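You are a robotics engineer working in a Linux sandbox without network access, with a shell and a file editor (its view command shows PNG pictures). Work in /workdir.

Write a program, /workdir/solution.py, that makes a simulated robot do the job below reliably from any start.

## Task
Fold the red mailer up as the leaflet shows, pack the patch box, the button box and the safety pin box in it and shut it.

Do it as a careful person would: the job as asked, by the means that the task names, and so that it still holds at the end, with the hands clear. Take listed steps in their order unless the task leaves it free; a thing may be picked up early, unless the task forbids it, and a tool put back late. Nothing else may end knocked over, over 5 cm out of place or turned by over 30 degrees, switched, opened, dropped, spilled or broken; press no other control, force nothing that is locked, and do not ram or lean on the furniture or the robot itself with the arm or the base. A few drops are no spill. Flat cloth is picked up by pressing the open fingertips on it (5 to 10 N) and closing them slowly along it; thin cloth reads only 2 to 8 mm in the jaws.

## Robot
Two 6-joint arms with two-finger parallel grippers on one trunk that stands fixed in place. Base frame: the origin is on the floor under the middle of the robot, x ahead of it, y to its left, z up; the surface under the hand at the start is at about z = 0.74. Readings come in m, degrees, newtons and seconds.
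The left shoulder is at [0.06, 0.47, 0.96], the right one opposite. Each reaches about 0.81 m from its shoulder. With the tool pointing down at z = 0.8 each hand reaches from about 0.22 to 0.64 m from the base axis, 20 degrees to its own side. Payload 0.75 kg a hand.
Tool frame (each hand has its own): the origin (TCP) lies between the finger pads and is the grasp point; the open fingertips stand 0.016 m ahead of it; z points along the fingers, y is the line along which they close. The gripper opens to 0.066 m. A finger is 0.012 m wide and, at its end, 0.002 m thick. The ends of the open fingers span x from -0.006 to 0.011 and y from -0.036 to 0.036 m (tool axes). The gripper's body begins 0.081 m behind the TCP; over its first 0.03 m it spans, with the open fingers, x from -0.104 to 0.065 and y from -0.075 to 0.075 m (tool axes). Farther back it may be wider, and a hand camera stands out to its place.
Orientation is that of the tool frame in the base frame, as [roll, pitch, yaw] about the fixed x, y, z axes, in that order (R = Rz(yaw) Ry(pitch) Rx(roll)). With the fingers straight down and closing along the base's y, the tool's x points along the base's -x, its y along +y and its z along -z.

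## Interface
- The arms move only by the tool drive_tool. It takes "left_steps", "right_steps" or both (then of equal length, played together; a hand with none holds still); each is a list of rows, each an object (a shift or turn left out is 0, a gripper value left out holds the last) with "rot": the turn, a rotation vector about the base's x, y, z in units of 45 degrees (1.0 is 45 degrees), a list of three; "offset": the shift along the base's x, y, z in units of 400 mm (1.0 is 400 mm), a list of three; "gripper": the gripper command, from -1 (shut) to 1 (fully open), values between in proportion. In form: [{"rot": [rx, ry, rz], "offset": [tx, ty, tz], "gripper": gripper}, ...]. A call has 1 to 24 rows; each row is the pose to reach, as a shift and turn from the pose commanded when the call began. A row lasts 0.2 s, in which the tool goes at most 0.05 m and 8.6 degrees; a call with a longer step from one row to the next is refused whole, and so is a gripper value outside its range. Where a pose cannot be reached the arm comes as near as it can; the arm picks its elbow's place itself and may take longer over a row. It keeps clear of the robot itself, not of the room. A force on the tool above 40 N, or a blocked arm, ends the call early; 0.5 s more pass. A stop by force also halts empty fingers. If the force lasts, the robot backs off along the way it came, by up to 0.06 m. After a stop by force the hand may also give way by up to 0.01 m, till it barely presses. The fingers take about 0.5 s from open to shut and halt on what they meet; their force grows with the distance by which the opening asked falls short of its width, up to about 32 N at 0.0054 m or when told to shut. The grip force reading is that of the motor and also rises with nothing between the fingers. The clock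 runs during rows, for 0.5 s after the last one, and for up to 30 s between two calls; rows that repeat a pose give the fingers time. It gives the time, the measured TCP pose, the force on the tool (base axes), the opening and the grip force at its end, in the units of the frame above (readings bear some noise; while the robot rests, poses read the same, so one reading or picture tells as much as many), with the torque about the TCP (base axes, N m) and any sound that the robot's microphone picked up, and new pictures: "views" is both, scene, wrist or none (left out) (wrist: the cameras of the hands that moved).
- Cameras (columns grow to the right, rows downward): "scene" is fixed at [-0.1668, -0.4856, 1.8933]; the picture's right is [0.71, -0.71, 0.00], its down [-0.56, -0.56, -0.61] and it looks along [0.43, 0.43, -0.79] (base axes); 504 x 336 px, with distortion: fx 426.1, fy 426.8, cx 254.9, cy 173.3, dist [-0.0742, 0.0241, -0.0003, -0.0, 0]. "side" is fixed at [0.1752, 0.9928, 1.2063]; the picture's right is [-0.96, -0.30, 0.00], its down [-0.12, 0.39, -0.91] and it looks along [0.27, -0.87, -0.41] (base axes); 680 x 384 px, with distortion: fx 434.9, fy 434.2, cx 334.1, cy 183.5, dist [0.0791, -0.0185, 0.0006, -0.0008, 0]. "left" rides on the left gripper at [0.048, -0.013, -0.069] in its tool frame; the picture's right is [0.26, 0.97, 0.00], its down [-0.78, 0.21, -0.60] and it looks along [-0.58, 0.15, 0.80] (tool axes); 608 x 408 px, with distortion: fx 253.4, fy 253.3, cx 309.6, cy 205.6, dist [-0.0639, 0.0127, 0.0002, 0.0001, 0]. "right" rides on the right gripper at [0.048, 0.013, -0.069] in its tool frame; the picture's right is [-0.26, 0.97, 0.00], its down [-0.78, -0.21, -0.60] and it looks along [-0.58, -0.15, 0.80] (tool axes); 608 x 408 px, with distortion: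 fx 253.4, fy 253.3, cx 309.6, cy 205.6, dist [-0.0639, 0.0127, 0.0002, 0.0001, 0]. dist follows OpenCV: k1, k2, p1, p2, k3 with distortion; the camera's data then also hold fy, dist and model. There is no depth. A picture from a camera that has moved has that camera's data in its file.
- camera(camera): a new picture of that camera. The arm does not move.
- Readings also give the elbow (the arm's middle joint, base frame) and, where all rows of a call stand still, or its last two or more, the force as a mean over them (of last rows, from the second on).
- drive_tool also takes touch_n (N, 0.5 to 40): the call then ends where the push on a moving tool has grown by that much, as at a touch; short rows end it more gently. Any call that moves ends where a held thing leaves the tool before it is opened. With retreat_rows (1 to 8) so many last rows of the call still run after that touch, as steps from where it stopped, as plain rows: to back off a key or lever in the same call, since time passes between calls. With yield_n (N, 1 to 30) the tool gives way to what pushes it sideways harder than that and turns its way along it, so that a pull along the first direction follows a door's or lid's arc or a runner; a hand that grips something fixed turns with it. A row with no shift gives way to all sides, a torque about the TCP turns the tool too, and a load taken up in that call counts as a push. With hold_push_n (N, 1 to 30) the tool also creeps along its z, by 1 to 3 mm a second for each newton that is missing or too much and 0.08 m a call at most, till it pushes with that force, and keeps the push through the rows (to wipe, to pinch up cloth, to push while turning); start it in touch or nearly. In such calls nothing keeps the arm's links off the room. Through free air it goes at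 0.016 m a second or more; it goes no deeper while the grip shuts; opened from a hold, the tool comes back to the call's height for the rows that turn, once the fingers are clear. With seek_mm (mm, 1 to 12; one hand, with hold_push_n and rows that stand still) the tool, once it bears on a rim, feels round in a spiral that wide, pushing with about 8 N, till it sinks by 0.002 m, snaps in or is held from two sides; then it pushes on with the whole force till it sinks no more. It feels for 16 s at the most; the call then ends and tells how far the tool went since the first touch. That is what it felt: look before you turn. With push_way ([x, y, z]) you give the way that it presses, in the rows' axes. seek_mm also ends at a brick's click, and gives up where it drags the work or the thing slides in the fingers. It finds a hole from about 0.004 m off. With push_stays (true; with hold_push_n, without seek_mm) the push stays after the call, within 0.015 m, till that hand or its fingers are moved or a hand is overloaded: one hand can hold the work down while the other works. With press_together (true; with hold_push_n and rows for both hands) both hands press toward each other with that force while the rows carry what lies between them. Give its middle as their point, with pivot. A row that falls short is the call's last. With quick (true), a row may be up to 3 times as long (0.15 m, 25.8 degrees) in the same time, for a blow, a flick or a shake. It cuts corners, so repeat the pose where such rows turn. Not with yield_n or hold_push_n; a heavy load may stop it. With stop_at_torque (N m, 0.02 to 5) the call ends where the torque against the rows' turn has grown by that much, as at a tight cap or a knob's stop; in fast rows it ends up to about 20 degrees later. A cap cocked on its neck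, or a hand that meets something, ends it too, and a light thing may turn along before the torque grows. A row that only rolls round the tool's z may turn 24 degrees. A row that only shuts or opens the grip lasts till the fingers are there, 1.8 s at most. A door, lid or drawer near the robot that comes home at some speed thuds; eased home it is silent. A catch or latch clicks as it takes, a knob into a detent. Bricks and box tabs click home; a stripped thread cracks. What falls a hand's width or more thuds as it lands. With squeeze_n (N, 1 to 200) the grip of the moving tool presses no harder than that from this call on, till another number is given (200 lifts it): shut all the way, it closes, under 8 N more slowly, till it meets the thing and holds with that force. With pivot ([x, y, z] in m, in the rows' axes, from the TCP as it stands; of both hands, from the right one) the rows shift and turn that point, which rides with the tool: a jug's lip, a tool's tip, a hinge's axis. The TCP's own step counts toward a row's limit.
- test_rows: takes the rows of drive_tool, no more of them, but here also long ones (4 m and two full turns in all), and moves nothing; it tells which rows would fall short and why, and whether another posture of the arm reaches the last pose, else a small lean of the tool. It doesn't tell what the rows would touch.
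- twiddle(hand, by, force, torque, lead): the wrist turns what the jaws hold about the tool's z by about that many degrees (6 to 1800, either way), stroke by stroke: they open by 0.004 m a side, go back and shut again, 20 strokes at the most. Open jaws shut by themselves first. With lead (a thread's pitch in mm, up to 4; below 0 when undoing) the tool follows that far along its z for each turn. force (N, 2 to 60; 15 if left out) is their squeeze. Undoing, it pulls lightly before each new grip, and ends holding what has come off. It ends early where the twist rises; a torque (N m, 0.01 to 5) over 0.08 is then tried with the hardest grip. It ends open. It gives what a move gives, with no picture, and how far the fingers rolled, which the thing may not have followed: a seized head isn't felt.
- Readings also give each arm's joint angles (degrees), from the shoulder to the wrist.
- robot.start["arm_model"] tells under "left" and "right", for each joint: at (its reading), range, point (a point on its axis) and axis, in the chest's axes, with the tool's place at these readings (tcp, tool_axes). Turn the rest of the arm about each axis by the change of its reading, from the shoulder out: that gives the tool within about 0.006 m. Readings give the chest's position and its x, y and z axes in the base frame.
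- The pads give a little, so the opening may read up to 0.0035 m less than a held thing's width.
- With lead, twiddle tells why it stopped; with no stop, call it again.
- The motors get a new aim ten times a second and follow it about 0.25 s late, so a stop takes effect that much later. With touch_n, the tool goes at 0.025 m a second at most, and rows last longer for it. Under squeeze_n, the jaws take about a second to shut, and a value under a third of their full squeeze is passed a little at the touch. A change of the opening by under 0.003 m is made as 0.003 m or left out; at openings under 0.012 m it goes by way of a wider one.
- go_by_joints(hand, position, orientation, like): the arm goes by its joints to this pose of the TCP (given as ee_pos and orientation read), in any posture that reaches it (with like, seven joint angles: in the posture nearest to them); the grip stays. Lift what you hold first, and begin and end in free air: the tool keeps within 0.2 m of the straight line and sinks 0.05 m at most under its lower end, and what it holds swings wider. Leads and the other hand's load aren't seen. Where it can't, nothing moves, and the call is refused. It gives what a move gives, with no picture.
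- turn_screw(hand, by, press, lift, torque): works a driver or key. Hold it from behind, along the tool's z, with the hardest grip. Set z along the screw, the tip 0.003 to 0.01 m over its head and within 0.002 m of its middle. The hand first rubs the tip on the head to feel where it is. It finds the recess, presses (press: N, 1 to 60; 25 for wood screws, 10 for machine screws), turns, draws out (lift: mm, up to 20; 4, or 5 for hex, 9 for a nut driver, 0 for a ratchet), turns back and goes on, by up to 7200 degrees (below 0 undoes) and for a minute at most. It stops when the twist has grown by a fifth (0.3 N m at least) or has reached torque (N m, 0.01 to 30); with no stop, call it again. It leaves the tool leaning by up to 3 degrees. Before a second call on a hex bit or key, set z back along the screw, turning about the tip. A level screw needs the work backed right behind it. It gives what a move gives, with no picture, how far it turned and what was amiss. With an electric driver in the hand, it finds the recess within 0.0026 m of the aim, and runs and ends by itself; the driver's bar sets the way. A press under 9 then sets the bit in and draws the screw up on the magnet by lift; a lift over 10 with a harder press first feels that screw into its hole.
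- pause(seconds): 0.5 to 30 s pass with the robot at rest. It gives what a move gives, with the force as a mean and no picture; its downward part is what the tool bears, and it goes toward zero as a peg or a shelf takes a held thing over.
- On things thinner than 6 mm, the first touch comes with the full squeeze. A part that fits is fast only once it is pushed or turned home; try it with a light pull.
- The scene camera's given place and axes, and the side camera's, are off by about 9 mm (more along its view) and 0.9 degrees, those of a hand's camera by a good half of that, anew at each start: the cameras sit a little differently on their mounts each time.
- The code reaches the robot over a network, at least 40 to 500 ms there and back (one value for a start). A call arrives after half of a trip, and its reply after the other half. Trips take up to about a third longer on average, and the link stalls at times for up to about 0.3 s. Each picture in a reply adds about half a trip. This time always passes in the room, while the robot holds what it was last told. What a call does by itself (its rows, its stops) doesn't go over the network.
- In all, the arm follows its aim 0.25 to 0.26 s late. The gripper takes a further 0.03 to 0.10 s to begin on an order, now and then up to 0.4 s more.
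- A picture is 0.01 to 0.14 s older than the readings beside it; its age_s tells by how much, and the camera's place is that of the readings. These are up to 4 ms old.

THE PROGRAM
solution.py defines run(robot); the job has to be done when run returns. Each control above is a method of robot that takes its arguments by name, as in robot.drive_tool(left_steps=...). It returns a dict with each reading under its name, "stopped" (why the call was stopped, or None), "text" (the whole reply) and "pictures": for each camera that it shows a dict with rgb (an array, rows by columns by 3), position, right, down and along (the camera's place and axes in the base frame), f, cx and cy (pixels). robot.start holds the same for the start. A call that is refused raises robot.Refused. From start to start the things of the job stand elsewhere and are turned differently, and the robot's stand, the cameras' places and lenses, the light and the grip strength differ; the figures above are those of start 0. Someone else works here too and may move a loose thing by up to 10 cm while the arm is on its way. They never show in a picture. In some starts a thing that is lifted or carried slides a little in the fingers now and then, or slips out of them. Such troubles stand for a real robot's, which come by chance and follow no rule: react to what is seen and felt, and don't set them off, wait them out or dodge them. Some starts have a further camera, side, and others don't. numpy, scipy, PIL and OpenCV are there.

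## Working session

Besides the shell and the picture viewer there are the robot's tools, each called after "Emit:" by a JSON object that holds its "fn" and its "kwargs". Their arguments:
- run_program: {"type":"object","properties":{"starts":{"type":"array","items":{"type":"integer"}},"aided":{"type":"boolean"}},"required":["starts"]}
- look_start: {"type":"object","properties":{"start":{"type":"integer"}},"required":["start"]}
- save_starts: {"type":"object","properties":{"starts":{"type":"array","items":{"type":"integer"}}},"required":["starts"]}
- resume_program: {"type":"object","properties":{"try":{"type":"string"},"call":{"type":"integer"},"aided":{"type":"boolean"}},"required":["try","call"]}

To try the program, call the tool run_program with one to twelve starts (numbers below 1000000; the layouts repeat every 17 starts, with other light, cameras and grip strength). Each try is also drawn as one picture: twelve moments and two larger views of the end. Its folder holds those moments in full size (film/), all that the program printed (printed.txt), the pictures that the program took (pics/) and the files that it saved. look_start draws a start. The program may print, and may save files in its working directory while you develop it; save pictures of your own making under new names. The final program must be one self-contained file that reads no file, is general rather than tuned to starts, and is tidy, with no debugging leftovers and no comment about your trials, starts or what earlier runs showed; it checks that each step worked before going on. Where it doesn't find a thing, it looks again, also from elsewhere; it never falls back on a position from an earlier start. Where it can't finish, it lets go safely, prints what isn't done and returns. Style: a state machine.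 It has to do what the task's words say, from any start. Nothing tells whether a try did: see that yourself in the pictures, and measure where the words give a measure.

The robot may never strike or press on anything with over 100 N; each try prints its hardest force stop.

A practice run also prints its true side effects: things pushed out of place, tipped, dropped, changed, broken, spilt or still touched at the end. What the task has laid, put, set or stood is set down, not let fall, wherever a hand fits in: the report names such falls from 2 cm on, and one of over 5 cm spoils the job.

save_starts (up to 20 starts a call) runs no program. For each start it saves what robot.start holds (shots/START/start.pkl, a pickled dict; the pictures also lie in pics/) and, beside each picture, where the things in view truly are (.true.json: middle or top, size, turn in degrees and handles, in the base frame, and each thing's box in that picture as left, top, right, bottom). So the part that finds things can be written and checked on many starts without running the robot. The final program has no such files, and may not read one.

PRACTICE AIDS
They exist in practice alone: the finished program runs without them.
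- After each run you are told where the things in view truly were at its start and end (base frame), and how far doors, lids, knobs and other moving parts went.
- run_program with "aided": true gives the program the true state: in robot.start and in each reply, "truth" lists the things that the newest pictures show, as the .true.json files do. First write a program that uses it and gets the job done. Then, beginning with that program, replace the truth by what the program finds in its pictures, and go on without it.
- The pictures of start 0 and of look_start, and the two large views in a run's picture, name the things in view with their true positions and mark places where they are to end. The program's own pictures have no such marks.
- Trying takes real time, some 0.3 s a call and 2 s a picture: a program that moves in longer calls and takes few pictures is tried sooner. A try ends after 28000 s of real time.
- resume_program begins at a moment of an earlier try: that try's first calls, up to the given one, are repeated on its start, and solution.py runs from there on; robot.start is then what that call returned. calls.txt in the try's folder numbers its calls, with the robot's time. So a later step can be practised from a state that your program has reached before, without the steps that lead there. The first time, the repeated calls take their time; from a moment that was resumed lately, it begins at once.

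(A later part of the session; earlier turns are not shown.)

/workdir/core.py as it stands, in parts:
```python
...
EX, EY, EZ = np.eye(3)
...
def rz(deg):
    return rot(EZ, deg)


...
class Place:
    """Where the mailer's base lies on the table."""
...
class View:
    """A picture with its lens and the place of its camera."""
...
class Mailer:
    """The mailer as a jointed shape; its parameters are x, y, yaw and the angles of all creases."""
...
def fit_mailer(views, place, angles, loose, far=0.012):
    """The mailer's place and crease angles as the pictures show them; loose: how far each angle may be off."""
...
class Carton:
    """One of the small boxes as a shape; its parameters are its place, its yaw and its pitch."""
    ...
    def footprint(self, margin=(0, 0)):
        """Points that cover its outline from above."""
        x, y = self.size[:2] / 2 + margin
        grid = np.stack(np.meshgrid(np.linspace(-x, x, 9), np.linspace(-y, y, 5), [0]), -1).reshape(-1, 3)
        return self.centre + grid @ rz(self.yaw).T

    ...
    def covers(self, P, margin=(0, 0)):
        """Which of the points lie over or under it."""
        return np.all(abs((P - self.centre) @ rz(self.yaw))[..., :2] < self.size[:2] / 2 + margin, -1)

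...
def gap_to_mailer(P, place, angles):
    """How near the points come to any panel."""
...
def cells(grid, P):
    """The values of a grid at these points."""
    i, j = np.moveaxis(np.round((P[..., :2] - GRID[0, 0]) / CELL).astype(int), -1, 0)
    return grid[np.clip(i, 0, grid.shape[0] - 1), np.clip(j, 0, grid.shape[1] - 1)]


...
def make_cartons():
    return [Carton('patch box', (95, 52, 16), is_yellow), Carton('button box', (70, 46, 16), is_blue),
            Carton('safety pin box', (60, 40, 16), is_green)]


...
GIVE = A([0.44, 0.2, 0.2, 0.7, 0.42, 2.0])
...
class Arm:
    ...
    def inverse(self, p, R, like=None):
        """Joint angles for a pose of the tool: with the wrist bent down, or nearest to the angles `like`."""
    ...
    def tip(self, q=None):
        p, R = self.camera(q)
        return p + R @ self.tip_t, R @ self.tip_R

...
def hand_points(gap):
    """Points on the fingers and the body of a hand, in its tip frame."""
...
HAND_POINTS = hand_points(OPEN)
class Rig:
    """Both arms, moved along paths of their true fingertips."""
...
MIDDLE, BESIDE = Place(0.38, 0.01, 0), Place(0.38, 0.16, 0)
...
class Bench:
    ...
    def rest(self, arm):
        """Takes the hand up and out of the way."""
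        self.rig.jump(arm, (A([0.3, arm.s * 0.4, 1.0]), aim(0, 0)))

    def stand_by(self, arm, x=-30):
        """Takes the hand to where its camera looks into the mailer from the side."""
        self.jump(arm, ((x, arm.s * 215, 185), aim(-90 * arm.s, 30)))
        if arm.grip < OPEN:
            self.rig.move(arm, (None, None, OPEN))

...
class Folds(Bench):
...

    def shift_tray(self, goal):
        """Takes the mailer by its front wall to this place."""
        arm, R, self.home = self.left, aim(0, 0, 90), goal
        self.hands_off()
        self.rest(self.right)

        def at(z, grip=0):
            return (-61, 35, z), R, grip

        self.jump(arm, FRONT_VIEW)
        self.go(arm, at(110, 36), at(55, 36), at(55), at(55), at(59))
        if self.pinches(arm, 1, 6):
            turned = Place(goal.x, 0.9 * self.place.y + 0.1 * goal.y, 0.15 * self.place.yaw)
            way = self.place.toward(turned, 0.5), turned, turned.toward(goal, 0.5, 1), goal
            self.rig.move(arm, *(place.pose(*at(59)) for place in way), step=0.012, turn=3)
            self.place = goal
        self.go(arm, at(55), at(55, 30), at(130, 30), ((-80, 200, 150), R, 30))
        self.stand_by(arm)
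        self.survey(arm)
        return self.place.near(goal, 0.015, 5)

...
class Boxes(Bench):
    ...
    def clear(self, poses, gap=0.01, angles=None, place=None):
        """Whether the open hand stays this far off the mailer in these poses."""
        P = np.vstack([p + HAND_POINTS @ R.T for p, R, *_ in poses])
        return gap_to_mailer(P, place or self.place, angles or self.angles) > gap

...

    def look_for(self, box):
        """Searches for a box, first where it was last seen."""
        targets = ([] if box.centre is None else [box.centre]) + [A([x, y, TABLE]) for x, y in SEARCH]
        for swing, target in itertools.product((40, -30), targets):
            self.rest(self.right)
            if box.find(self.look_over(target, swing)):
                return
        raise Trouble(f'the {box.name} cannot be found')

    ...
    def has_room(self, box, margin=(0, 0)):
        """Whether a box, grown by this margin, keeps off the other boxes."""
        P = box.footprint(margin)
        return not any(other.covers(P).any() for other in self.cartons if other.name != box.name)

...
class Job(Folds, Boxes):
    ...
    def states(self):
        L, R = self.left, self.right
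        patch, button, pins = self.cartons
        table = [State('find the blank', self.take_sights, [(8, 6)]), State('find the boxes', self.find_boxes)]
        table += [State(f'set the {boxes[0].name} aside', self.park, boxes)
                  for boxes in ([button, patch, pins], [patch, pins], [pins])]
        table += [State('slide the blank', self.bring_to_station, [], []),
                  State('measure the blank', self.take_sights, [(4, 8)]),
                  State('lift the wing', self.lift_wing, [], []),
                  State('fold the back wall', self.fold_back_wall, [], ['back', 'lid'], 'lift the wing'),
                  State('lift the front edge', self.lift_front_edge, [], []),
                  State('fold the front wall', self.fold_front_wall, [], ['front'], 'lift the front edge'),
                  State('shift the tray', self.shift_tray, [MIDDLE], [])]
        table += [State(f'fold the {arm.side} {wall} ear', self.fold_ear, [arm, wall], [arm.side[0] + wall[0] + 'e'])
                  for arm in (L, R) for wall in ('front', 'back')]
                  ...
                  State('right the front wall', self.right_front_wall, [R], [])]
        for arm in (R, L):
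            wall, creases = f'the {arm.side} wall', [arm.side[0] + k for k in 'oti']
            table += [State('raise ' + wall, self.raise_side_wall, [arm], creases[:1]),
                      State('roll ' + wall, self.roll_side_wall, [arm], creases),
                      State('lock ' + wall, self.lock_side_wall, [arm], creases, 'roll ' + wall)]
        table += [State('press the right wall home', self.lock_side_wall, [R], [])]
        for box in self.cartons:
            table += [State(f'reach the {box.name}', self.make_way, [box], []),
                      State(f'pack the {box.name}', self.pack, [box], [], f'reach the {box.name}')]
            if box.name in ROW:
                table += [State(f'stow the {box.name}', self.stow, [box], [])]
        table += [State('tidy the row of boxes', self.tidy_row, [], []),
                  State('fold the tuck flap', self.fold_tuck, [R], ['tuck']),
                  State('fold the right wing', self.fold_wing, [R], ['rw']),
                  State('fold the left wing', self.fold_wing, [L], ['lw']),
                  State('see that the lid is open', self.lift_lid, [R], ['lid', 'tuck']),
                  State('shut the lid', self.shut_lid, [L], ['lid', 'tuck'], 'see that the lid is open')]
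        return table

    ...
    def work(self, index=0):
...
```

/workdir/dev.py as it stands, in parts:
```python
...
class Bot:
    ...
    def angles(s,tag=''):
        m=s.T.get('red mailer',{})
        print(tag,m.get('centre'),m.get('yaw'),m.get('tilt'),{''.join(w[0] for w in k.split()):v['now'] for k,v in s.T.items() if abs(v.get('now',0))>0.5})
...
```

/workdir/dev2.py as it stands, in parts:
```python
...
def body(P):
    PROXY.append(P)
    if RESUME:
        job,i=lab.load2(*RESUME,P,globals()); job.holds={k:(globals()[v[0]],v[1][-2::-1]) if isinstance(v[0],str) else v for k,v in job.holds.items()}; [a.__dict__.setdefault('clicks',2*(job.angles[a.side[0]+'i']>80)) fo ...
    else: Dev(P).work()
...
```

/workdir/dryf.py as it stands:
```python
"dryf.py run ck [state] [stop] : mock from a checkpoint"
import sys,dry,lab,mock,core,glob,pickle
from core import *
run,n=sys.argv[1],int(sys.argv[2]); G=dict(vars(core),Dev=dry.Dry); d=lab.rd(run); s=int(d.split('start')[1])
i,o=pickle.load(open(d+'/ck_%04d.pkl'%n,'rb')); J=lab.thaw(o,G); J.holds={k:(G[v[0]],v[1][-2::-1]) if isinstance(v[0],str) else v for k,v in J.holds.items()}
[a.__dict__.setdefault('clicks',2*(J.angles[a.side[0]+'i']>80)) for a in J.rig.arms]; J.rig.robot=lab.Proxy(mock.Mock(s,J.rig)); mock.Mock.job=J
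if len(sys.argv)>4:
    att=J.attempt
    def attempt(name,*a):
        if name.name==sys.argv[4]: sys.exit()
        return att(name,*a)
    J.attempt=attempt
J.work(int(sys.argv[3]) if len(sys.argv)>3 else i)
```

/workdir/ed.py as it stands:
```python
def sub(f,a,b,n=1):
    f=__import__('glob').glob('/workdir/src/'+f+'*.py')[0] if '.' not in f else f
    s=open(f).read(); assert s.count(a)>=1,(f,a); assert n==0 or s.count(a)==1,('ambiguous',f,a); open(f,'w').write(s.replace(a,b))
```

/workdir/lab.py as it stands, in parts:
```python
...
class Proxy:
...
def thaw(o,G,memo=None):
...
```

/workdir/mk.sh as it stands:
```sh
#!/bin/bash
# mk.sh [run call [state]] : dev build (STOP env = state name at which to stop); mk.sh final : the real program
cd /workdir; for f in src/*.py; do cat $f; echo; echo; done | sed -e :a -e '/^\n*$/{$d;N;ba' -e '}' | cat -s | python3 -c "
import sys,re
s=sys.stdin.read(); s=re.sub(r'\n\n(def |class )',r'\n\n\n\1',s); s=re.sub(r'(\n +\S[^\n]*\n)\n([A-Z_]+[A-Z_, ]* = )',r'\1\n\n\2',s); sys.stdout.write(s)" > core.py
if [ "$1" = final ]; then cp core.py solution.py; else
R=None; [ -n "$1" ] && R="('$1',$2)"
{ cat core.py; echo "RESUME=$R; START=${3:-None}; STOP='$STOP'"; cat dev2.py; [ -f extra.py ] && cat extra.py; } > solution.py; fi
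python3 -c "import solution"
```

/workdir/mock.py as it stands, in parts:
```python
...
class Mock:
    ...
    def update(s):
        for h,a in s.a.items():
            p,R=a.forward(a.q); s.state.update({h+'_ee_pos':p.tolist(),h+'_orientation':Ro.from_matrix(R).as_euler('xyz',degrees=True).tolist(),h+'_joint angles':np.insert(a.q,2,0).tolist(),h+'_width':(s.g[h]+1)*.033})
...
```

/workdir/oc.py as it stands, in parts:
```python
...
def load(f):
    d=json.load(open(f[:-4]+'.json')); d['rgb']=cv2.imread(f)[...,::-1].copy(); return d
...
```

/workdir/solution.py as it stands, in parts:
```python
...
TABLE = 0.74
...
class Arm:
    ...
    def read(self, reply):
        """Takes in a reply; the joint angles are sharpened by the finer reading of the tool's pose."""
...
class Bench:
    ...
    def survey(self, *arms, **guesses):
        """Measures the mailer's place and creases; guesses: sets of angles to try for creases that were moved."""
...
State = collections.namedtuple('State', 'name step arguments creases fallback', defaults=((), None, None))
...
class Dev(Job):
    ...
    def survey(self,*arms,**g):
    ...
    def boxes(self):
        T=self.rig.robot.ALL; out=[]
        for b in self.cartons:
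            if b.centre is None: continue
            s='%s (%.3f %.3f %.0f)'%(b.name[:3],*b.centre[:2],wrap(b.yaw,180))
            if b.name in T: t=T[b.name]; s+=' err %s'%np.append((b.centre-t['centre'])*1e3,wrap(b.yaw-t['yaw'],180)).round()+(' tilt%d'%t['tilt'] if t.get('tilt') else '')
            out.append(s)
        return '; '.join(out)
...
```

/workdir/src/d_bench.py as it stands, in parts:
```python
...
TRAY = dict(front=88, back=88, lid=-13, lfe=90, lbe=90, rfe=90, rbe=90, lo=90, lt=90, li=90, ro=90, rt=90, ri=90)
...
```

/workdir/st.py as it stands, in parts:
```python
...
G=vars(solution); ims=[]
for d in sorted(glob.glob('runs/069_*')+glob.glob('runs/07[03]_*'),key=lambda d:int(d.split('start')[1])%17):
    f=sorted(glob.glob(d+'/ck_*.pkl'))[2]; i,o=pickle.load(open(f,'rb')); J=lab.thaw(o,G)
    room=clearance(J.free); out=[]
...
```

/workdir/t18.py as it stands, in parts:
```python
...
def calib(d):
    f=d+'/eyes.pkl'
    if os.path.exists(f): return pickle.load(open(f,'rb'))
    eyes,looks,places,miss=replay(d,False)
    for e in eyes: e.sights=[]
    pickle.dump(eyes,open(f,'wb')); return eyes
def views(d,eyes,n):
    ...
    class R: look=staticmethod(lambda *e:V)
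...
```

View /workdir/v/a.png

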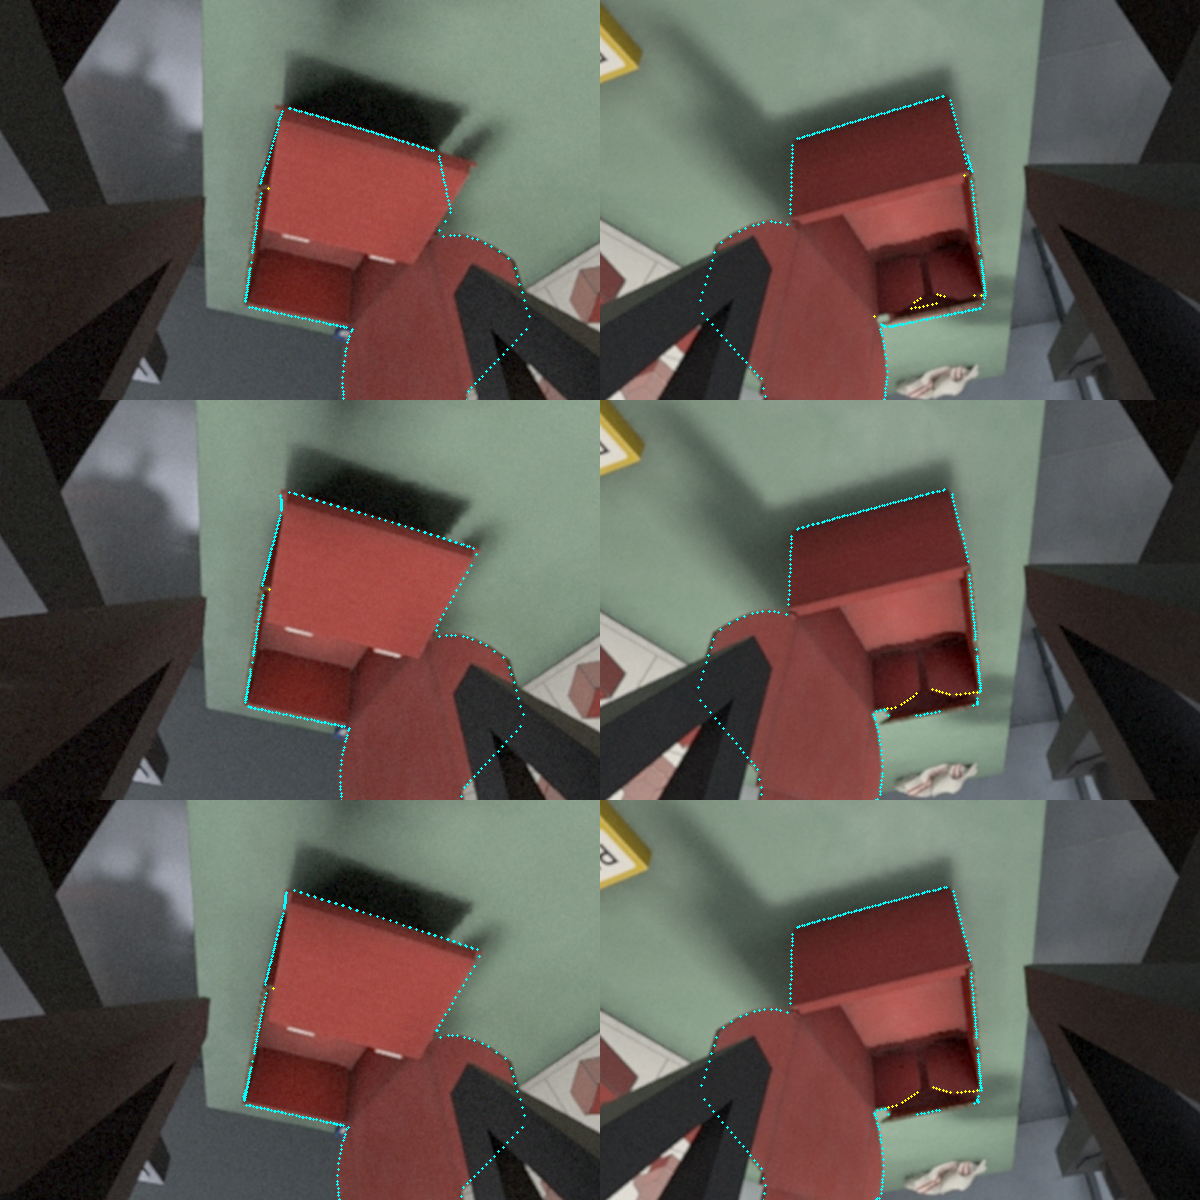

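```bash
cd /workdir; cat > t20.py <<'E'
from t18 import *
for spec,ns,s in (('080.88',(602,606,628,659),'l'),('080.88',(497,501),'r'),('075.74',(491,495,517,521),'l')):
  d='runs/'+spec.replace('.','_start'); eyes=calib(d)
  for n in ns:
    V=views(d,eyes,n)
    ang=dict.fromkeys(Mailer.names[1:],0.0)|TRAY|dict(lid=-10)|({} if s=='l' else dict(lo=0,lt=0,li=0))
    loose={k:3.0 for k in ang}|dict.fromkeys((s+'o',s+'t',s+'i'),10.)
    out=[]
    for g in ((90,80,100),(50,50,50),(45,45,62),(50,20,45),(48,3,3),(79,40,51)):
        f=fit_mailer(V,Place(.377,.008,1),ang|dict(zip((s+'o',s+'t',s+'i'),g)),loose)
        out.append('%d,%d,%d:%d(w%d)'%(*(f['angles'][s+k] for k in 'oti'),f['score'],sum(f['wrong'].values())))
    print(spec,n,*out)
E
python3 t20.py
```

```text
080.88 602 89,80,100:390(w29) 50,53,51:470(w19) 44,46,63:417(w43) 50,19,45:326(w75) 50,3,3:234(w120) 79,40,52:430(w33)
080.88 606 90,80,100:394(w29) 50,53,51:475(w17) 46,45,62:462(w24) 50,19,45:332(w77) 47,3,3:235(w120) 78,40,53:447(w31)
080.88 628 89,80,100:225(w118) 43,55,54:534(w20) 43,47,62:533(w20) 49,20,45:185(w145) 57,3,3:147(w175) 79,37,48:337(w96)
080.88 659 69,65,100:363(w89) 44,55,52:520(w21) 43,48,61:548(w17) 43,19,44:347(w89) 49,2,3:203(w152) 78,40,48:357(w88)
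080.88 497 75,76,100:88(w156) 50,55,51:562(w15) 50,46,60:560(w16) 50,19,44:498(w28) 49,3,0:386(w54) 81,37,45:467(w29)
080.88 501 77,75,100:107(w145) 50,55,51:544(w22) 50,46,60:539(w23) 50,19,45:498(w29) 49,2,0:375(w57) 80,39,45:465(w33)
075.74 491 81,80,100:436(w50) 50,54,53:504(w33) 50,46,61:512(w33) 50,20,45:417(w75) 53,4,3:390(w88) 84,39,46:468(w53)
075.74 495 77,73,100:481(w51) 50,53,53:495(w35) 50,49,59:535(w35) 50,20,45:369(w83) 52,4,3:355(w93) 85,38,47:448(w58)
075.74 517 86,80,100:308(w105) 47,53,51:533(w28) 45,45,61:557(w27) 47,20,45:398(w70) 48,4,3:352(w98) 71,37,62:336(w113)
075.74 521 85,80,100:273(w117) 47,54,51:510(w39) 45,45,61:535(w39) 48,20,45:355(w98) 48,4,3:273(w143) 69,39,61:327(w122)
```

```bash
cd /workdir; python3 - <<'E'
from t18 import *
d='runs/080_start90'; eyes=calib(d); R_=eyes[2]
for n in (543,547,559,570):
    v=View(load(d+'/pics/%d_right.png'%n)); Rt=v.R@R_.lens_given[0].T; q=R_.inverse(v.t-Rt@R_.lens_given[1],Rt); p,R=R_.tip(q)
    P=p+HAND_POINTS@R.T; body=P[HAND_POINTS[:,2]<-.084]
    print(n,p.round(3),'tilt %.0f az %.0f'%(math.degrees(math.acos(-R[2,2])),math.degrees(math.atan2(R[1,2],R[0,2]))),'x-axis z %.2f'%R[2,0],'lowest body',body[body[:,2].argmin()].round(3))
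E
```

```text
543 [ 0.5 -0.2  0.8] tilt 10 az -1 x-axis z 0.18 lowest body [ 0.4 -0.2  0.9]
547 [ 0.5 -0.1  0.8] tilt 45 az 119 x-axis z 0.71 lowest body [ 0.5 -0.3  0.8]
559 [ 0.4 -0.2  0.8] tilt 10 az -3 x-axis z 0.18 lowest body [ 0.2 -0.2  0.9]
570 [ 0.5 -0.1  0.8] tilt 45 az 119 x-axis z 0.71 lowest body [ 0.5 -0.3  0.8]
```

```bash
cd /workdir; python3 - <<'E'
from ed import sub
sub('c_','''        """Whether the hand can go through these poses in turn, away from its limits, the stand and the leaflet."""
''','''        """Whether the hand can go through these poses in turn, away from its limits, the stand and the leaflet, and
        with its body higher than the small boxes."""
''')
sub('c_','''            if np.any((x < 0.2) & (z < 0.845)) or np.any(x > self.far + 0.3 * (z - TABLE)):
''','''            low = (HAND_POINTS[:, 2] < -0.08) & (z < TABLE + 0.024)
            if np.any(low | ((x < 0.2) & (z < 0.845)) | (x > self.far + 0.3 * (z - TABLE))):
''')
sub('d_','''def on_flat_wall(s''','''def wall_shapes(side):
    """How the three creases of a side wall may lie after a roll: shut, sprung back more or less, or as before."""
    shapes = (90, 80, 100), (50, 52, 52), (46, 46, 61), (50, 20, 45), (48, 3, 3)
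    return {side + k: angles for k, angles in zip('oti', zip(*shapes))}


def on_flat_wall(s''')
sub('d_','''        for guess in [{crease: (self.angles[crease], *range(0, 110, 18))} for crease in creases] or [{}]:
''','''        for guess in [wall_shapes(crease[0]) if crease in ('lt', 'rt') else
                      {crease: (self.angles[crease], *range(0, 110, 18))} for crease in creases] or [{}]:
''')
sub('e_',"self.survey(arm, **{outer: (90, 50, 50), top: (80, 45, 20), inner: (100, 62, 45)})","self.survey(arm, **wall_shapes(arm.side[0]))")
sub('e_',"        lean, curl = self.angles[outer], self.angles[top] + self.angles[inner]\n","        lean, curl = min(self.angles[outer], 54), self.angles[top] + self.angles[inner]\n")
sub('g_','''            wall, creases = f'the {arm.side} wall', [arm.side[0] + k for k in 'oti']
            table += [State('raise ' + wall, self.raise_side_wall, [arm], creases[:1]),
                      State('roll ' + wall, self.roll_side_wall, [arm], creases),
                      State('lock ' + wall, self.lock_side_wall, [arm], creases, 'roll ' + wall)]
''','''            wall, outer, top = f'the {arm.side} wall', arm.side[0] + 'o', arm.side[0] + 't'
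            table += [State('raise ' + wall, self.raise_side_wall, [arm], [outer]),
                      State('roll ' + wall, self.roll_side_wall, [arm], [top]),
                      State('lock ' + wall, self.lock_side_wall, [arm], [top], 'roll ' + wall)]
''')
E
./mk.sh final; awk 'length>120' solution.py; cat t17.py | head -40; ls runs/06[1-9]*/sv_*.pkl runs/07*/sv_*.pkl runs/082*/sv_*.pkl | wc -l
```

```text
import pickle,time,lib0,glob,multiprocessing as mp
from core import *
cv2.setNumThreads(1); np.set_printoptions(precision=2,suppress=True,linewidth=170)
def one(s):
    S=pickle.load(open(f'shots/{s}/start.pkl','rb')); T=lib0.truth(s); out=[]
    for wb in (0,1):
        V={k:View(S['pictures'][k]) for k in ('scene','left','right')}; G={k:white_balance(v) for k,v in V.items()}
        if wb:
            for k in V: V[k].rgb*=G[k]
        pl=find_blank([V['scene']]); m=T['red mailer']; e=math.hypot(pl.x-m['centre'][0],pl.y-m['centre'][1])*1e3 if pl else 999
        fs=[fit_blank(V[k],pl) if pl else None for k in V]; fi=[]
        for a in ('left','right'): arm=Arm(a,S); arm.find_fingers(V[a]); fi.append(arm.finger_fits[0][2]*1e3 if arm.finger_fits else 0)
        bx=[]
        for c in make_cartons():
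            ok=c.find([V['right']]); b=T[c.name]; bx.append(np.linalg.norm((c.centre-b['centre'])[:2]*1e3) if ok else -1)
        out.append([e]+[f['hits'] if f else 0 for f in fs]+fi+bx+[bare_table(V['scene']).sum()])
    return s,out,A(list(G.values()))
if __name__=='__main__':
    with mp.Pool(2) as P: R=P.map(one,sorted(int(d[6:]) for d in glob.glob('shots/*')))
    O=A([r[1] for r in R]); G=A([r[2] for r in R]); print('gains',G.min((0,1)),G.max((0,1)),(G==1).all(2).sum())
    for wb in (0,1):
        o=O[:,wb]; print(wb,'blank err max',o[:,0].max(),'nofit',(o[:,1:4]==0).sum(0),'hits',o[:,1:4].mean(0),'nofinger',(o[:,4:6]==0).sum(0),'z',np.percentile(o[:,4:6][o[:,4:6]>0],[0,5,50,95,100]),'box missed',(o[:,6:9]<0).sum(0),'wrong',(o[:,6:9]>45).sum(0),'free',np.percentile(o[:,9],[0,50]))
    for r in R:
        if r[1][1][1]==0 or r[1][1][0]>45 or max(r[1][1][6:9])>45: print(r[0],A(r[1]).round())
1766
```

```bash
cd /workdir; wc -l mock.py dry.py dry1.py dryf.py dry.sh; cat dry.sh dry.py dry1.py | cut -c1-260 | head -90
```

```text
  56 mock.py
  46 dry.py
   8 dry1.py
  13 dryf.py
  12 dry.sh
 135 total
#!/bin/bash
# dry.sh [start] : runs solution.body on the kinematic mock
cd /workdir; python3 - <<F
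import solution,mock,lab
lab.save=lambda *a:None; lab.DRY=True
P=lab.Proxy(mock.Mock(${1:-0})); solution.Rig.look=lambda s,a:None
old=lab.load
def load(run,name,P_,G):
    j=old(run,name,P_,G); P._r=mock.Mock(0,getattr(j,'rig',j)); mock.Mock.job=j if hasattr(j,'rig') else None; return j
lab.load=load
solution.body(P); print('sim time %.0f'%P._r.time)
F
"dry.py start [x y yaw] : the whole job on the kinematic mock"
import sys,pickle,numpy as np,lab,lib0,mock,chk,core
from core import *
lab.DRY=True; core.GIVE[:]=0
def free_map(s):
    S=pickle.load(open(f'shots/{s}/start.pkl','rb')); T=lib0.truth(s); m=T['red mailer']; pl=Place(*m['centre'][:2],m['yaw']+90); V={k:View(p) for k,p in S['pictures'].items()}; p0=find_blank([V['scene'],V['left'],V['right']]); free=np.zeros(GRID.shape[:2],boo
    for k in ('left','scene'):
        f=fit_blank(V[k],p0); V[k].R=pl.R@f['R'].T; V[k].t=pl.t-V[k].R@f['t']; free|=bare_table(V[k])
    # fill the table rectangle on the near right, which the start pictures show badly
    G=GRID; free|=(G[...,0]>pl.x-.148)&(G[...,0]<.6)&(G[...,1]>pl.y-.648)&(G[...,1]<.1)
    return free|under_mailer(pl.local(np.dstack([GRID,GRID[...,0]*0]))/1000,margin=.008)
class Dry(Job):
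    station_given=None; start=0
    def take_sights(self,counts):
        for a in self.rig.arms: self.rest(a)
        if self.place is None:
            T=lib0.truth(self.start); m=T['red mailer']; self.place=Place(*m['centre'][:2],m['yaw']+90); self.free=free_map(self.start)
            for b in self.cartons: b.centre,b.yaw=A(T[b.name]['centre']),T[b.name]['yaw']
        n=[]
        for arm,c in zip(self.rig.arms,counts):
            ps=[self.gaze(arm,self.place.at(20,arm.s*50,0),*w) for w in SIGHTS[:c]]; n.append(sum(p is not None for p in ps))
            for p in ps:
                if p: self.rig.jump(arm,p)
            self.rest(arm)
        if n!=list(counts): print('   sights',n)
        return True
    def survey(self,*arms,**g): self.angles.update({k:v[0] for k,v in g.items()})
    def pinches(self,*a): return True
    def choose_station(self):
        st=self.station_given or super().choose_station(); print('   station',st.x,st.y,st.yaw); return st
    def attempt(self,state):
        name,step,args=state[:3]
        if self.loud: print(name)
        mock.Mock.tag=name; [setattr(a,'clicks',2) for a in self.rig.arms if 'lock the '+a.side in name]; ok=super().attempt(state)
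        if 'aside' in name: print('   ',name,args[0].centre*1000,round(wrap(args[0].yaw,180)),ok)
        return ok
    loud=True
    def look_inside(self,*b): super().look_inside(*b); return True
Rig.look=lambda s,*e:[View(s.robot.start['pictures']['scene'])]*len(e)
Carton.fit=lambda s,v,c,y,held=False:not held; Carton.find=lambda s,*a:True
core.bare_table=lambda v:False
def make(s,station=None):
    P=lab.Proxy(mock.Mock(s)); J=Dry(P); J.start=s; J.station_given=station; mock.Mock.job=J; return J
if __name__=='__main__':
    a=sys.argv; J=make(int(a[1]),Place(*map(float,a[2:5])) if len(a)>4 else None); J.work(); print('sim time %.0f calls %d'%(J.rig.robot._r.time,J.rig.robot.n))
    pickle.dump(mock.Mock.low,open('v/low.pkl','wb'))
"dry1.py start x y yaw : mock from the drag to the shift"
import sys,dry,mock
from core import *
a=sys.argv; J=dry.make(int(a[1]),Place(*map(float,a[2:5]))); J.take_sights((0,0)); J.station=J.station_given; att=J.attempt
def attempt(name,*a):
    if 'ear' in name.name: sys.exit()
    return att(name,*a)
J.attempt=attempt; J.work(5)
```

```bash
cd /workdir; cat mock.py | cut -c1-240; cat chk.py | cut -c1-200 | head -30; sed -n 1,45p lab.py | cut -c1-200
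```

```text
"kinematic stand-in for offline path checks (no physics, no pictures); prints tight spots per call"
import pickle, numpy as np, core, lib0, chk, cv2
from scipy.spatial.transform import Rotation as Ro
class Mock:
    class Refused(Exception): pass
    job=None; quiet=False; shots=[]; low=[]; tag=''
    def __init__(s,start=0,rig=None):
        s.start=pickle.load(open(f'/workdir/shots/{start}/start.pkl','rb')); s.start['truth']=list(lib0.truth(start).values())
        s.a={h:core.Arm(h,s.start) for h in ('left','right')}; s.state={k:v for k,v in s.start.items() if k not in('arm_model',)}; s.g={'left':1,'right':1}; s.time=0; s.said=None
        if rig:
            for a in rig.arms: s.a[a.side].command=a.command; s.a[a.side].q=a.q.copy(); s.g[a.side]=a.grip/.033-1
            s.update()
    def update(s):
        for h,a in s.a.items():
            p,R=a.forward(a.q); s.state.update({h+'_ee_pos':p.tolist(),h+'_orientation':Ro.from_matrix(R).as_euler('xyz',degrees=True).tolist(),h+'_joint angles':np.insert(a.q,2,0).tolist(),h+'_width':(s.g[h]+1)*.033})
    def now(s): return [a.q.copy() for a in s.a.values()],[(g+1)*.033 for g in s.g.values()]
    def check(s,trace,tag):
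        j=Mock.job
        if j is None or Mock.quiet or j.place is None: return
        for qs,ws in trace[::3] if 'right' in Mock.tag else []:
            P=np.vstack(list(chk.cloud(j.rig.arms[1],qs[1],ws[1]).values())); Mock.low.append((Mock.tag,P[P[:,2]<.77]))
        worst={}
        for qs,ws in trace[::-1][::4]:
            for k,v in chk.state(j.rig.arms,qs,ws,j.place,j.angles).items(): worst[k]=min(v,worst.get(k,1e9))
        mv=[h for i,h in enumerate('LR') if np.ptp([t[0][i] for t in trace],axis=0).max()>.5]
        out=[f'{k}={v:.0f}' for k,v in worst.items() if (k[0] in mv or k=='hands' or ':R.' in k) and (v<((8 if tag=='jump' else -1) if '.f' in k else 8) if ':' in k else v<(25 if k=='hands' else 12))]
        for i,h in enumerate('LR'):
            Q=np.array([t[0][i] for t in trace])
            if np.ptp(Q,axis=0).max()>.5:
                if Q[:,1].max()>64: out.append(f'{h}.q2={Q[:,1].max():.0f}')
                if abs(Q[:,4]).min()<15: out.append(f'{h}.q6={abs(Q[:,4]).min():.0f}')
                if abs(Q[:,5]).max()>160: out.append(f'{h}.q7={abs(Q[:,5]).max():.0f}')
                if abs(Q[:,3]).max()>120: out.append(f'{h}.q5={abs(Q[:,3]).max():.0f}')
        if out and out!=s.said: print('      ~',tag,' '.join(out))
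        s.said=out
    def snap(s):
        j=Mock.job; Mock.shots.append(chk.draw(j.rig.arms,*s.now(),j.place,j.angles)); S=Mock.shots+[Mock.shots[0]*0]*(len(Mock.shots)%1); cv2.imwrite('/workdir/v/a.png',np.vstack(S))
    def drive_tool(s,**kw):
        c0={h:a.command for h,a in s.a.items()}; trace=[s.now()]; n=len(kw.get('left_steps') or kw.get('right_steps')); s.time+=n*.2+.8
        for i in range(n):
            for h,a in s.a.items():
                if not kw.get(h+'_steps'): continue
                p0,R0=c0[h]; row=kw[h+'_steps'][i]
                a.command=(p0+np.array(row['offset'])*.4,core.rotm(np.array(row['rot'])*np.pi/4)@R0); q=a.inverse(*a.command,a.q); s.g[h]=row['gripper']
                if q is None or np.any(q<a.limits[:,0]) or np.any(q>a.limits[:,1]): print('MOCK: out of reach',h,q); continue
                if abs(q-a.q).max()>25: print('MOCK: jump',h,a.q,q)
                G=a.loads(q); q=q+core.SAG_PER_LOAD*G; pl=core.PLAY+core.PLAY_PER_LOAD*abs(G); a.q=np.clip(a.q,q-pl,q+pl)
            trace.append(s.now())
        s.check(trace,'drive'); s.update(); return dict(s.state)
    def go_by_joints(s,hand,position,orientation,like=None):
        a=s.a[hand]; a.command=(np.array(position),Ro.from_euler('xyz',orientation,degrees=True).as_matrix()); q=a.inverse(*a.command,np.delete(np.array(like),2)); q0=a.q; trace=[]; s.time+=3
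        G=a.loads(q); q=q+core.SAG_PER_LOAD*G; pl=core.PLAY+core.PLAY_PER_LOAD*abs(G); q=np.clip(q0,q-pl,q+pl)
        for t in np.linspace(0,1,31): a.q=q0+(q-q0)*t; trace.append(s.now())
        s.check(trace,'jump'); s.update(); return dict(s.state)
    def camera(s,camera): return dict(s.state)
    def pause(s,seconds): return dict(s.state)
"offline clearance checks"
import numpy as np, cv2, core
from core import *
from scipy.spatial import cKDTree
def boxpts(x0,x1,y0,y1,d0,d1,n=6.):
    g=[np.linspace(a,b,max(2,int(abs(b-a)/n)+1)) for a,b in ((x0,x1),(y0,y1),(-d1,-d0))]
    P=np.stack(np.meshgrid(*g,indexing='ij'),-1); m=np.zeros(P.shape[:3],bool); m[[0,-1]]=m[:,[0,-1]]=m[:,:,[0,-1]]=True; return P[m]
def hand(w,side):
    w*=1000; parts={}
    for s,nm in ((1,'f+'),(-1,'f-')):
        parts[nm]=np.vstack([boxpts(-4.9-.357*d,4.9+.205*d,s*(w/2+.097*d),s*(w/2+2.3+.415*d),d,d,4.) for d in np.arange(0,98,3.)])
    parts['rail']=boxpts(-32,32,-77,77,97,127); parts['motor']=boxpts(-30,30,-30,30,135,235)
    parts['d405']=boxpts(-104,-30,-22,22,97,150); c=-13 if side=='left' else 13; parts['cam']=boxpts(32,65,c-15,c+15,85,115)
    return {k:v/1000 for k,v in parts.items()}
def cloud(arm,q,w):
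    p,R=arm.tip(q); parts={k:v@R.T+p for k,v in hand(w,arm.side).items()}
    pts=arm.chain(q)[0]; e,wr=pts[2],pts[3]; d=unit(wr-e); u=unit(np.cross(d,EZ)); v=np.cross(d,u)
    parts['arm']=A([e+(wr-e)*t+.035*(u*np.cos(a)+v*np.sin(a)) for t in np.linspace(0,1,25) for a in np.arange(12)*np.pi/6]); return parts
def panel_dist(P,place,angles):
    F=panel_frames(angles); Q=(P-place.t)@place.R; out={}
    for k,(R,t) in F.items():
        U=(Q-t)@R; poly=PANELS[k][3]
        if k=='front': poly=A([(-132,-95),(-59,-95),(-59,95),(-132,95)])/1000
        n=np.roll(poly,-1,0)-poly; n=np.column_stack([n[:,1],-n[:,0]]); n/=np.linalg.norm(n,axis=1,keepdims=True)+1e-12
        e=(U[:,:2]@n.T-np.sum(n*poly,1)).max(1); out[k]=np.hypot(np.maximum(e,0),np.maximum(abs(U[:,2]-.0015)-.0015,0)).min()*1000
    return out
def state(arms,qs,ws,place=None,angles=None):
    C=[cloud(a,q,w) for a,q,w in zip(arms,qs,ws)]; out={}
    for a,c in zip(arms,C):
        h=a.side[0].upper()
"dev harness: logging robot proxy, truth, checkpoints"
import pickle, contextlib, glob, time, traceback, numpy as np
np.set_printoptions(precision=1,suppress=True,linewidth=170)
DRY=False
class Proxy:
    def __init__(s,robot,n0=0):
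        s._r=robot; s.start=robot.start; s.Refused=robot.Refused; s.n=n0; s.log=[]; s.T={}; s.ALL={}; s.time=0; s.note('start',{},robot.start)
    def note(s,name,kw,r):
        if r.get('truth'): s.T={t['name'].replace('red mailer ',''):t for t in r['truth']}; s.ALL.update(s.T)
        s.time=r.get('time_s',s.time)
        s.log.append(dict(n=s.n,name=name,kw=kw,r={k:v for k,v in r.items() if k!='pictures'}))
        if r.get('stopped'): print('   [%d] stopped:'%s.n,r['stopped'][:140])
        for l in r.get('text','').split('\n'):
            if 'short by' in l or 'sound' in l or 'heard' in l: print('   [%d]'%s.n,l[:200])
    def __getattr__(s,name):
        if name.startswith('_'): raise AttributeError(name)
        def f(**kw):
            s.n+=1; r=getattr(s._r,name)(**kw); s.note(name,kw,r); return r
        return f
    def angles(s,tag=''):
        m=s.T.get('red mailer',{})
        print('[%d]'%s.n,tag,m.get('centre'),m.get('yaw',-90)+90,m.get('tilt'),{short(k):v['now'] for k,v in s.T.items() if abs(v.get('now',0))>0.9})
def short(k):
    k=k.replace(' wall','').replace('lid wing','wing'); w=k.split()
    return k if len(w)==1 else ''.join(x[0] for x in w)
def save(job,name):
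    rig=getattr(job,'rig',job); r=rig.robot; rig.robot=None
    import copy
    pickle.dump((r.n,freeze(job)),open(f'ck_{name}.pkl','wb')); rig.robot=r; print('CHECKPOINT',name,'call',r.n)
def freeze(o,memo=None):
    memo={} if memo is None else memo
    if id(o) in memo: return memo[id(o)]
    if type(o).__name__=='function': return {'__fn':o.__name__}
    if isinstance(o,dict): return {k:freeze(v,memo) for k,v in o.items()}
    if isinstance(o,(list,tuple)): return type(o)(freeze(v,memo) for v in o)
    if hasattr(o,'__dict__') and not callable(o):
        d=memo[id(o)]={'__cls':type(o).__name__}; d.update({k:freeze(v,memo) for k,v in o.__dict__.items()}); return d
    return o
def thaw(o,G,memo=None):
    memo={} if memo is None else memo
    if id(o) in memo: return memo[id(o)]
    if isinstance(o,dict):
        if '__fn' in o: return G[o['__fn']]
        if '__cls' in o:
            x=memo[id(o)]=object.__new__(G[o['__cls']]); x.__dict__.update({k:thaw(v,G,memo) for k,v in o.items() if k!='__cls'}); return x
```

```bash
cd /workdir; cat > mc.py <<'E'
"mc.py phase n : Monte Carlo of moved boxes on the kinematic mock (phase = park | pack)"
import sys,pickle,glob,io,contextlib,multiprocessing as mp,time,lab,mock,core
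from core import *
cv2.setNumThreads(1); core.GIVE[:]=0
class M(mock.Mock):
    def check(s,trace,tag):
        j=s.j
        for i,a in enumerate(j.rig.arms):
            if np.ptp([t[0][i] for t in trace],axis=0).max()<.5: continue
            for qs,ws in trace[::2]:
                p,R=a.tip(qs[i]); P=p+hand_points(ws[i])@R.T
                if p[2]>1.05: continue
                if not j.quiet and j.angles['back']>20:
                    g=gap_to_mailer(P,j.place,j.angles)
                    if g<-.001: j.hits['mailer:'+tag+':'+j.now]+=1
                for b in j.cartons:
                    if b is not j.cur and not b.on_card and (b.covers(P)&(P[:,2]<TABLE+.014)).any(): j.hits['box:'+tag+':'+j.now]+=1
                if P[:,2].min()<TABLE-.002 and not j.quiet: j.hits['table:'+tag+':'+j.now]+=1
class Dry(Job):
    quiet=False; cur=None; now=''
    def survey(self,*a,**g): pass
    def pinches(self,*a): return True
    def look_inside(self,*b): return True
    def wrap_(name):
        def f(self,*a,**k):
            old=self.now; self.now=name; self.count[name]+=1; q=self.quiet; self.quiet=q or name=='shift_tray'
            try: return getattr(Job,name)(self,*a,**k)
            finally: self.now=old; self.quiet=q
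        return f
    slide,hover,pick,set_down,shift_tray,look_for=map(wrap_,'slide hover pick set_down shift_tray look_for'.split())
    def attempt(self,st):
        if st.name==self.until: raise KeyboardInterrupt
        if 'stow' in st.name: return True
        if 'box' in st.name: self.cur=st.arguments[0]
        return super().attempt(st)
Rig.look=lambda s,*e:[None]*len(e); core.bare_table=lambda v:False; Carton.find=lambda s,*a:True
EV={}
def fit(s,v,c,y,held=False):
    if s.name in EV and not held: s.centre,s.yaw=EV.pop(s.name)
    return not held
Carton.fit=fit
def load(d):
    for f in sorted(glob.glob(d+'/ck_*.pkl'))[:5]:
        i,o=pickle.load(open(f,'rb'))
        if i==2: break
    else: return None
    G=dict(vars(core),Dev=Dry); J=lab.thaw(o,G); J.parked={}; J.home=None; J.misses=0; J.rig.locking=None
    for b in J.cartons: b.on_card=False
    m=M(0,J.rig); m.j=J; J.rig.robot=lab.Proxy(m); J.hits=collections.Counter(); J.count=collections.Counter(); return J
def moved(J,b,rng):
    for _ in range(200):
        n=b.moved(b.centre+rz(rng.uniform(0,360))@EX*rng.uniform(.05,.1),b.yaw+rng.uniform(-15,15)); P=n.footprint((.006,.006))
        if cells(J.free,P).all() and J.has_room(n,(.008,.008)) and gap_to_mailer(P*[1,1,0]+EZ*.7415,J.place,J.angles)>0: return n.centre,n.yaw
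def one(a):
    d,phase,seed=a; rng=np.random.default_rng(seed); J=load(d)
    if J is None: return None
    names=[s.name for s in J.states()]; out=io.StringIO(); EV.clear(); k=rng.integers(3); t=time.time()
    def go(a,b):
        J.until=b
        try:
            with contextlib.redirect_stdout(out): J.work(names.index(a))
            return False
        except KeyboardInterrupt: return True
    order=['button box','patch box','safety pin box'] if phase=='park' else [b.name for b in J.cartons]
    box=[b for b in J.cartons if b.name==order[k]][0]
    if phase=='park':
        st='set the %s aside'%box.name; ok=go(names[2],st); ev=EV[box.name]=moved(J,box,rng); ok=ok and go(st,'slide the blank')
    else:
        ok=go(names[2],'slide the blank'); J.place=Place(MIDDLE.x-.005+rng.normal()*.005,MIDDLE.y+rng.normal()*.004,rng.normal()*1.5); J.home=MIDDLE; J.angles.update(TRAY)
        J.quiet=True; J.rest(J.right); J.stand_by(J.left); J.stand_by(J.right); J.quiet=False; J.hits.clear(); J.count.clear()
        ok=ok and go('reach the patch box','reach the '+box.name); ev=EV[box.name]=moved(J,box,rng); ok=ok and go('reach the '+box.name,'tidy the row of boxes')
    return d[5:],seed,ok,box.name,ev and (*ev[0][:2].round(3),round(ev[1])),{k:v for k,v in J.count.items() if k in('slide','shift_tray','look_for')},dict(J.hits),out.getvalue()[:300],round(time.time()-t)
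if __name__=='__main__':
    D=sorted(glob.glob('runs/069_*')+glob.glob('runs/070_*')+glob.glob('runs/082_*')+glob.glob('runs/063_*')); n=int(sys.argv[2]); s0=int(sys.argv[3]) if sys.argv[3:] else 0
    R=[]
    with mp.Pool(2) as P:
        for r in P.imap(one,[(D[i%len(D)],sys.argv[1],i) for i in range(s0,s0+n)]):
            if r is None: continue
            R.append(r)
            if not r[2] or r[6] or r[7]: print(*r,flush=True)
    print(len(R),'ok',sum(r[2] for r in R),'with slide',sum('slide' in r[5] for r in R),'with shift',sum('shift_tray' in r[5] for r in R))
E
timeout 560 python3 mc.py park 12 2>&1 | tail -30
```

```text
063_start1 1 True patch box (np.float64(0.366), np.float64(0.023), 82) {'slide': 1} {'table:drive:slide': 4}  15
063_start13 3 True safety pin box (np.float64(0.556), np.float64(-0.007), 121) {'slide': 1} {'table:drive:slide': 19}  22
069_start10 8 True safety pin box (np.float64(0.586), np.float64(-0.104), 100) {'slide': 1} {'table:drive:slide': 10}  32
069_start14 10 True safety pin box (np.float64(0.568), np.float64(0.088), 56) {'slide': 1} {'table:drive:slide': 18}  19
12 ok 12 with slide 4 with shift 0
```

```bash
cd /workdir; sed -i "s/if P\[:,2\].min()<TABLE-.002 and not j.quiet:/if P[:,2].min()<TABLE-.002 and not j.quiet and j.now!='slide':/; s/ev and (\*ev\[0\]\[:2\].round(3),round(ev\[1\]))/ev and '%.3f %.3f %.0f'%(*ev[0][:2],ev[1])/" mc.py; timeout 575 python3 mc.py pack 36 2>&1 | tail -40
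```

```text
070_start41 25 False button box 0.822 0.009 160 {} {} Gave up: the button box is out of reach. Not done: set the button box aside, set the patch box aside, set the safety pin box aside, slide the blank, measure the blank, lift the wing, fold the back wall, lift the front edge, fold the front wall, shift the tray, fold the left front ear, fold the left  16
36 ok 35 with slide 2 with shift 20
```

```bash
cd /workdir && ./mk.sh final && awk 'length>120' solution.py | head && cp solution.py old/final_083.py && rm -rf old/src_083 && cp -r src old/src_083 && wc solution.py && python3 -c "import ast;ast.parse(open('solution.py').read())" && python3 -m pyflakes solution.py 2>&1 | head; ls runs | tail -5
```

```text
  2282  14038 108460 solution.py
python3.13: No module named pyflakes
080_start91
082_start74
082_start81
082_start88
082_start90
```

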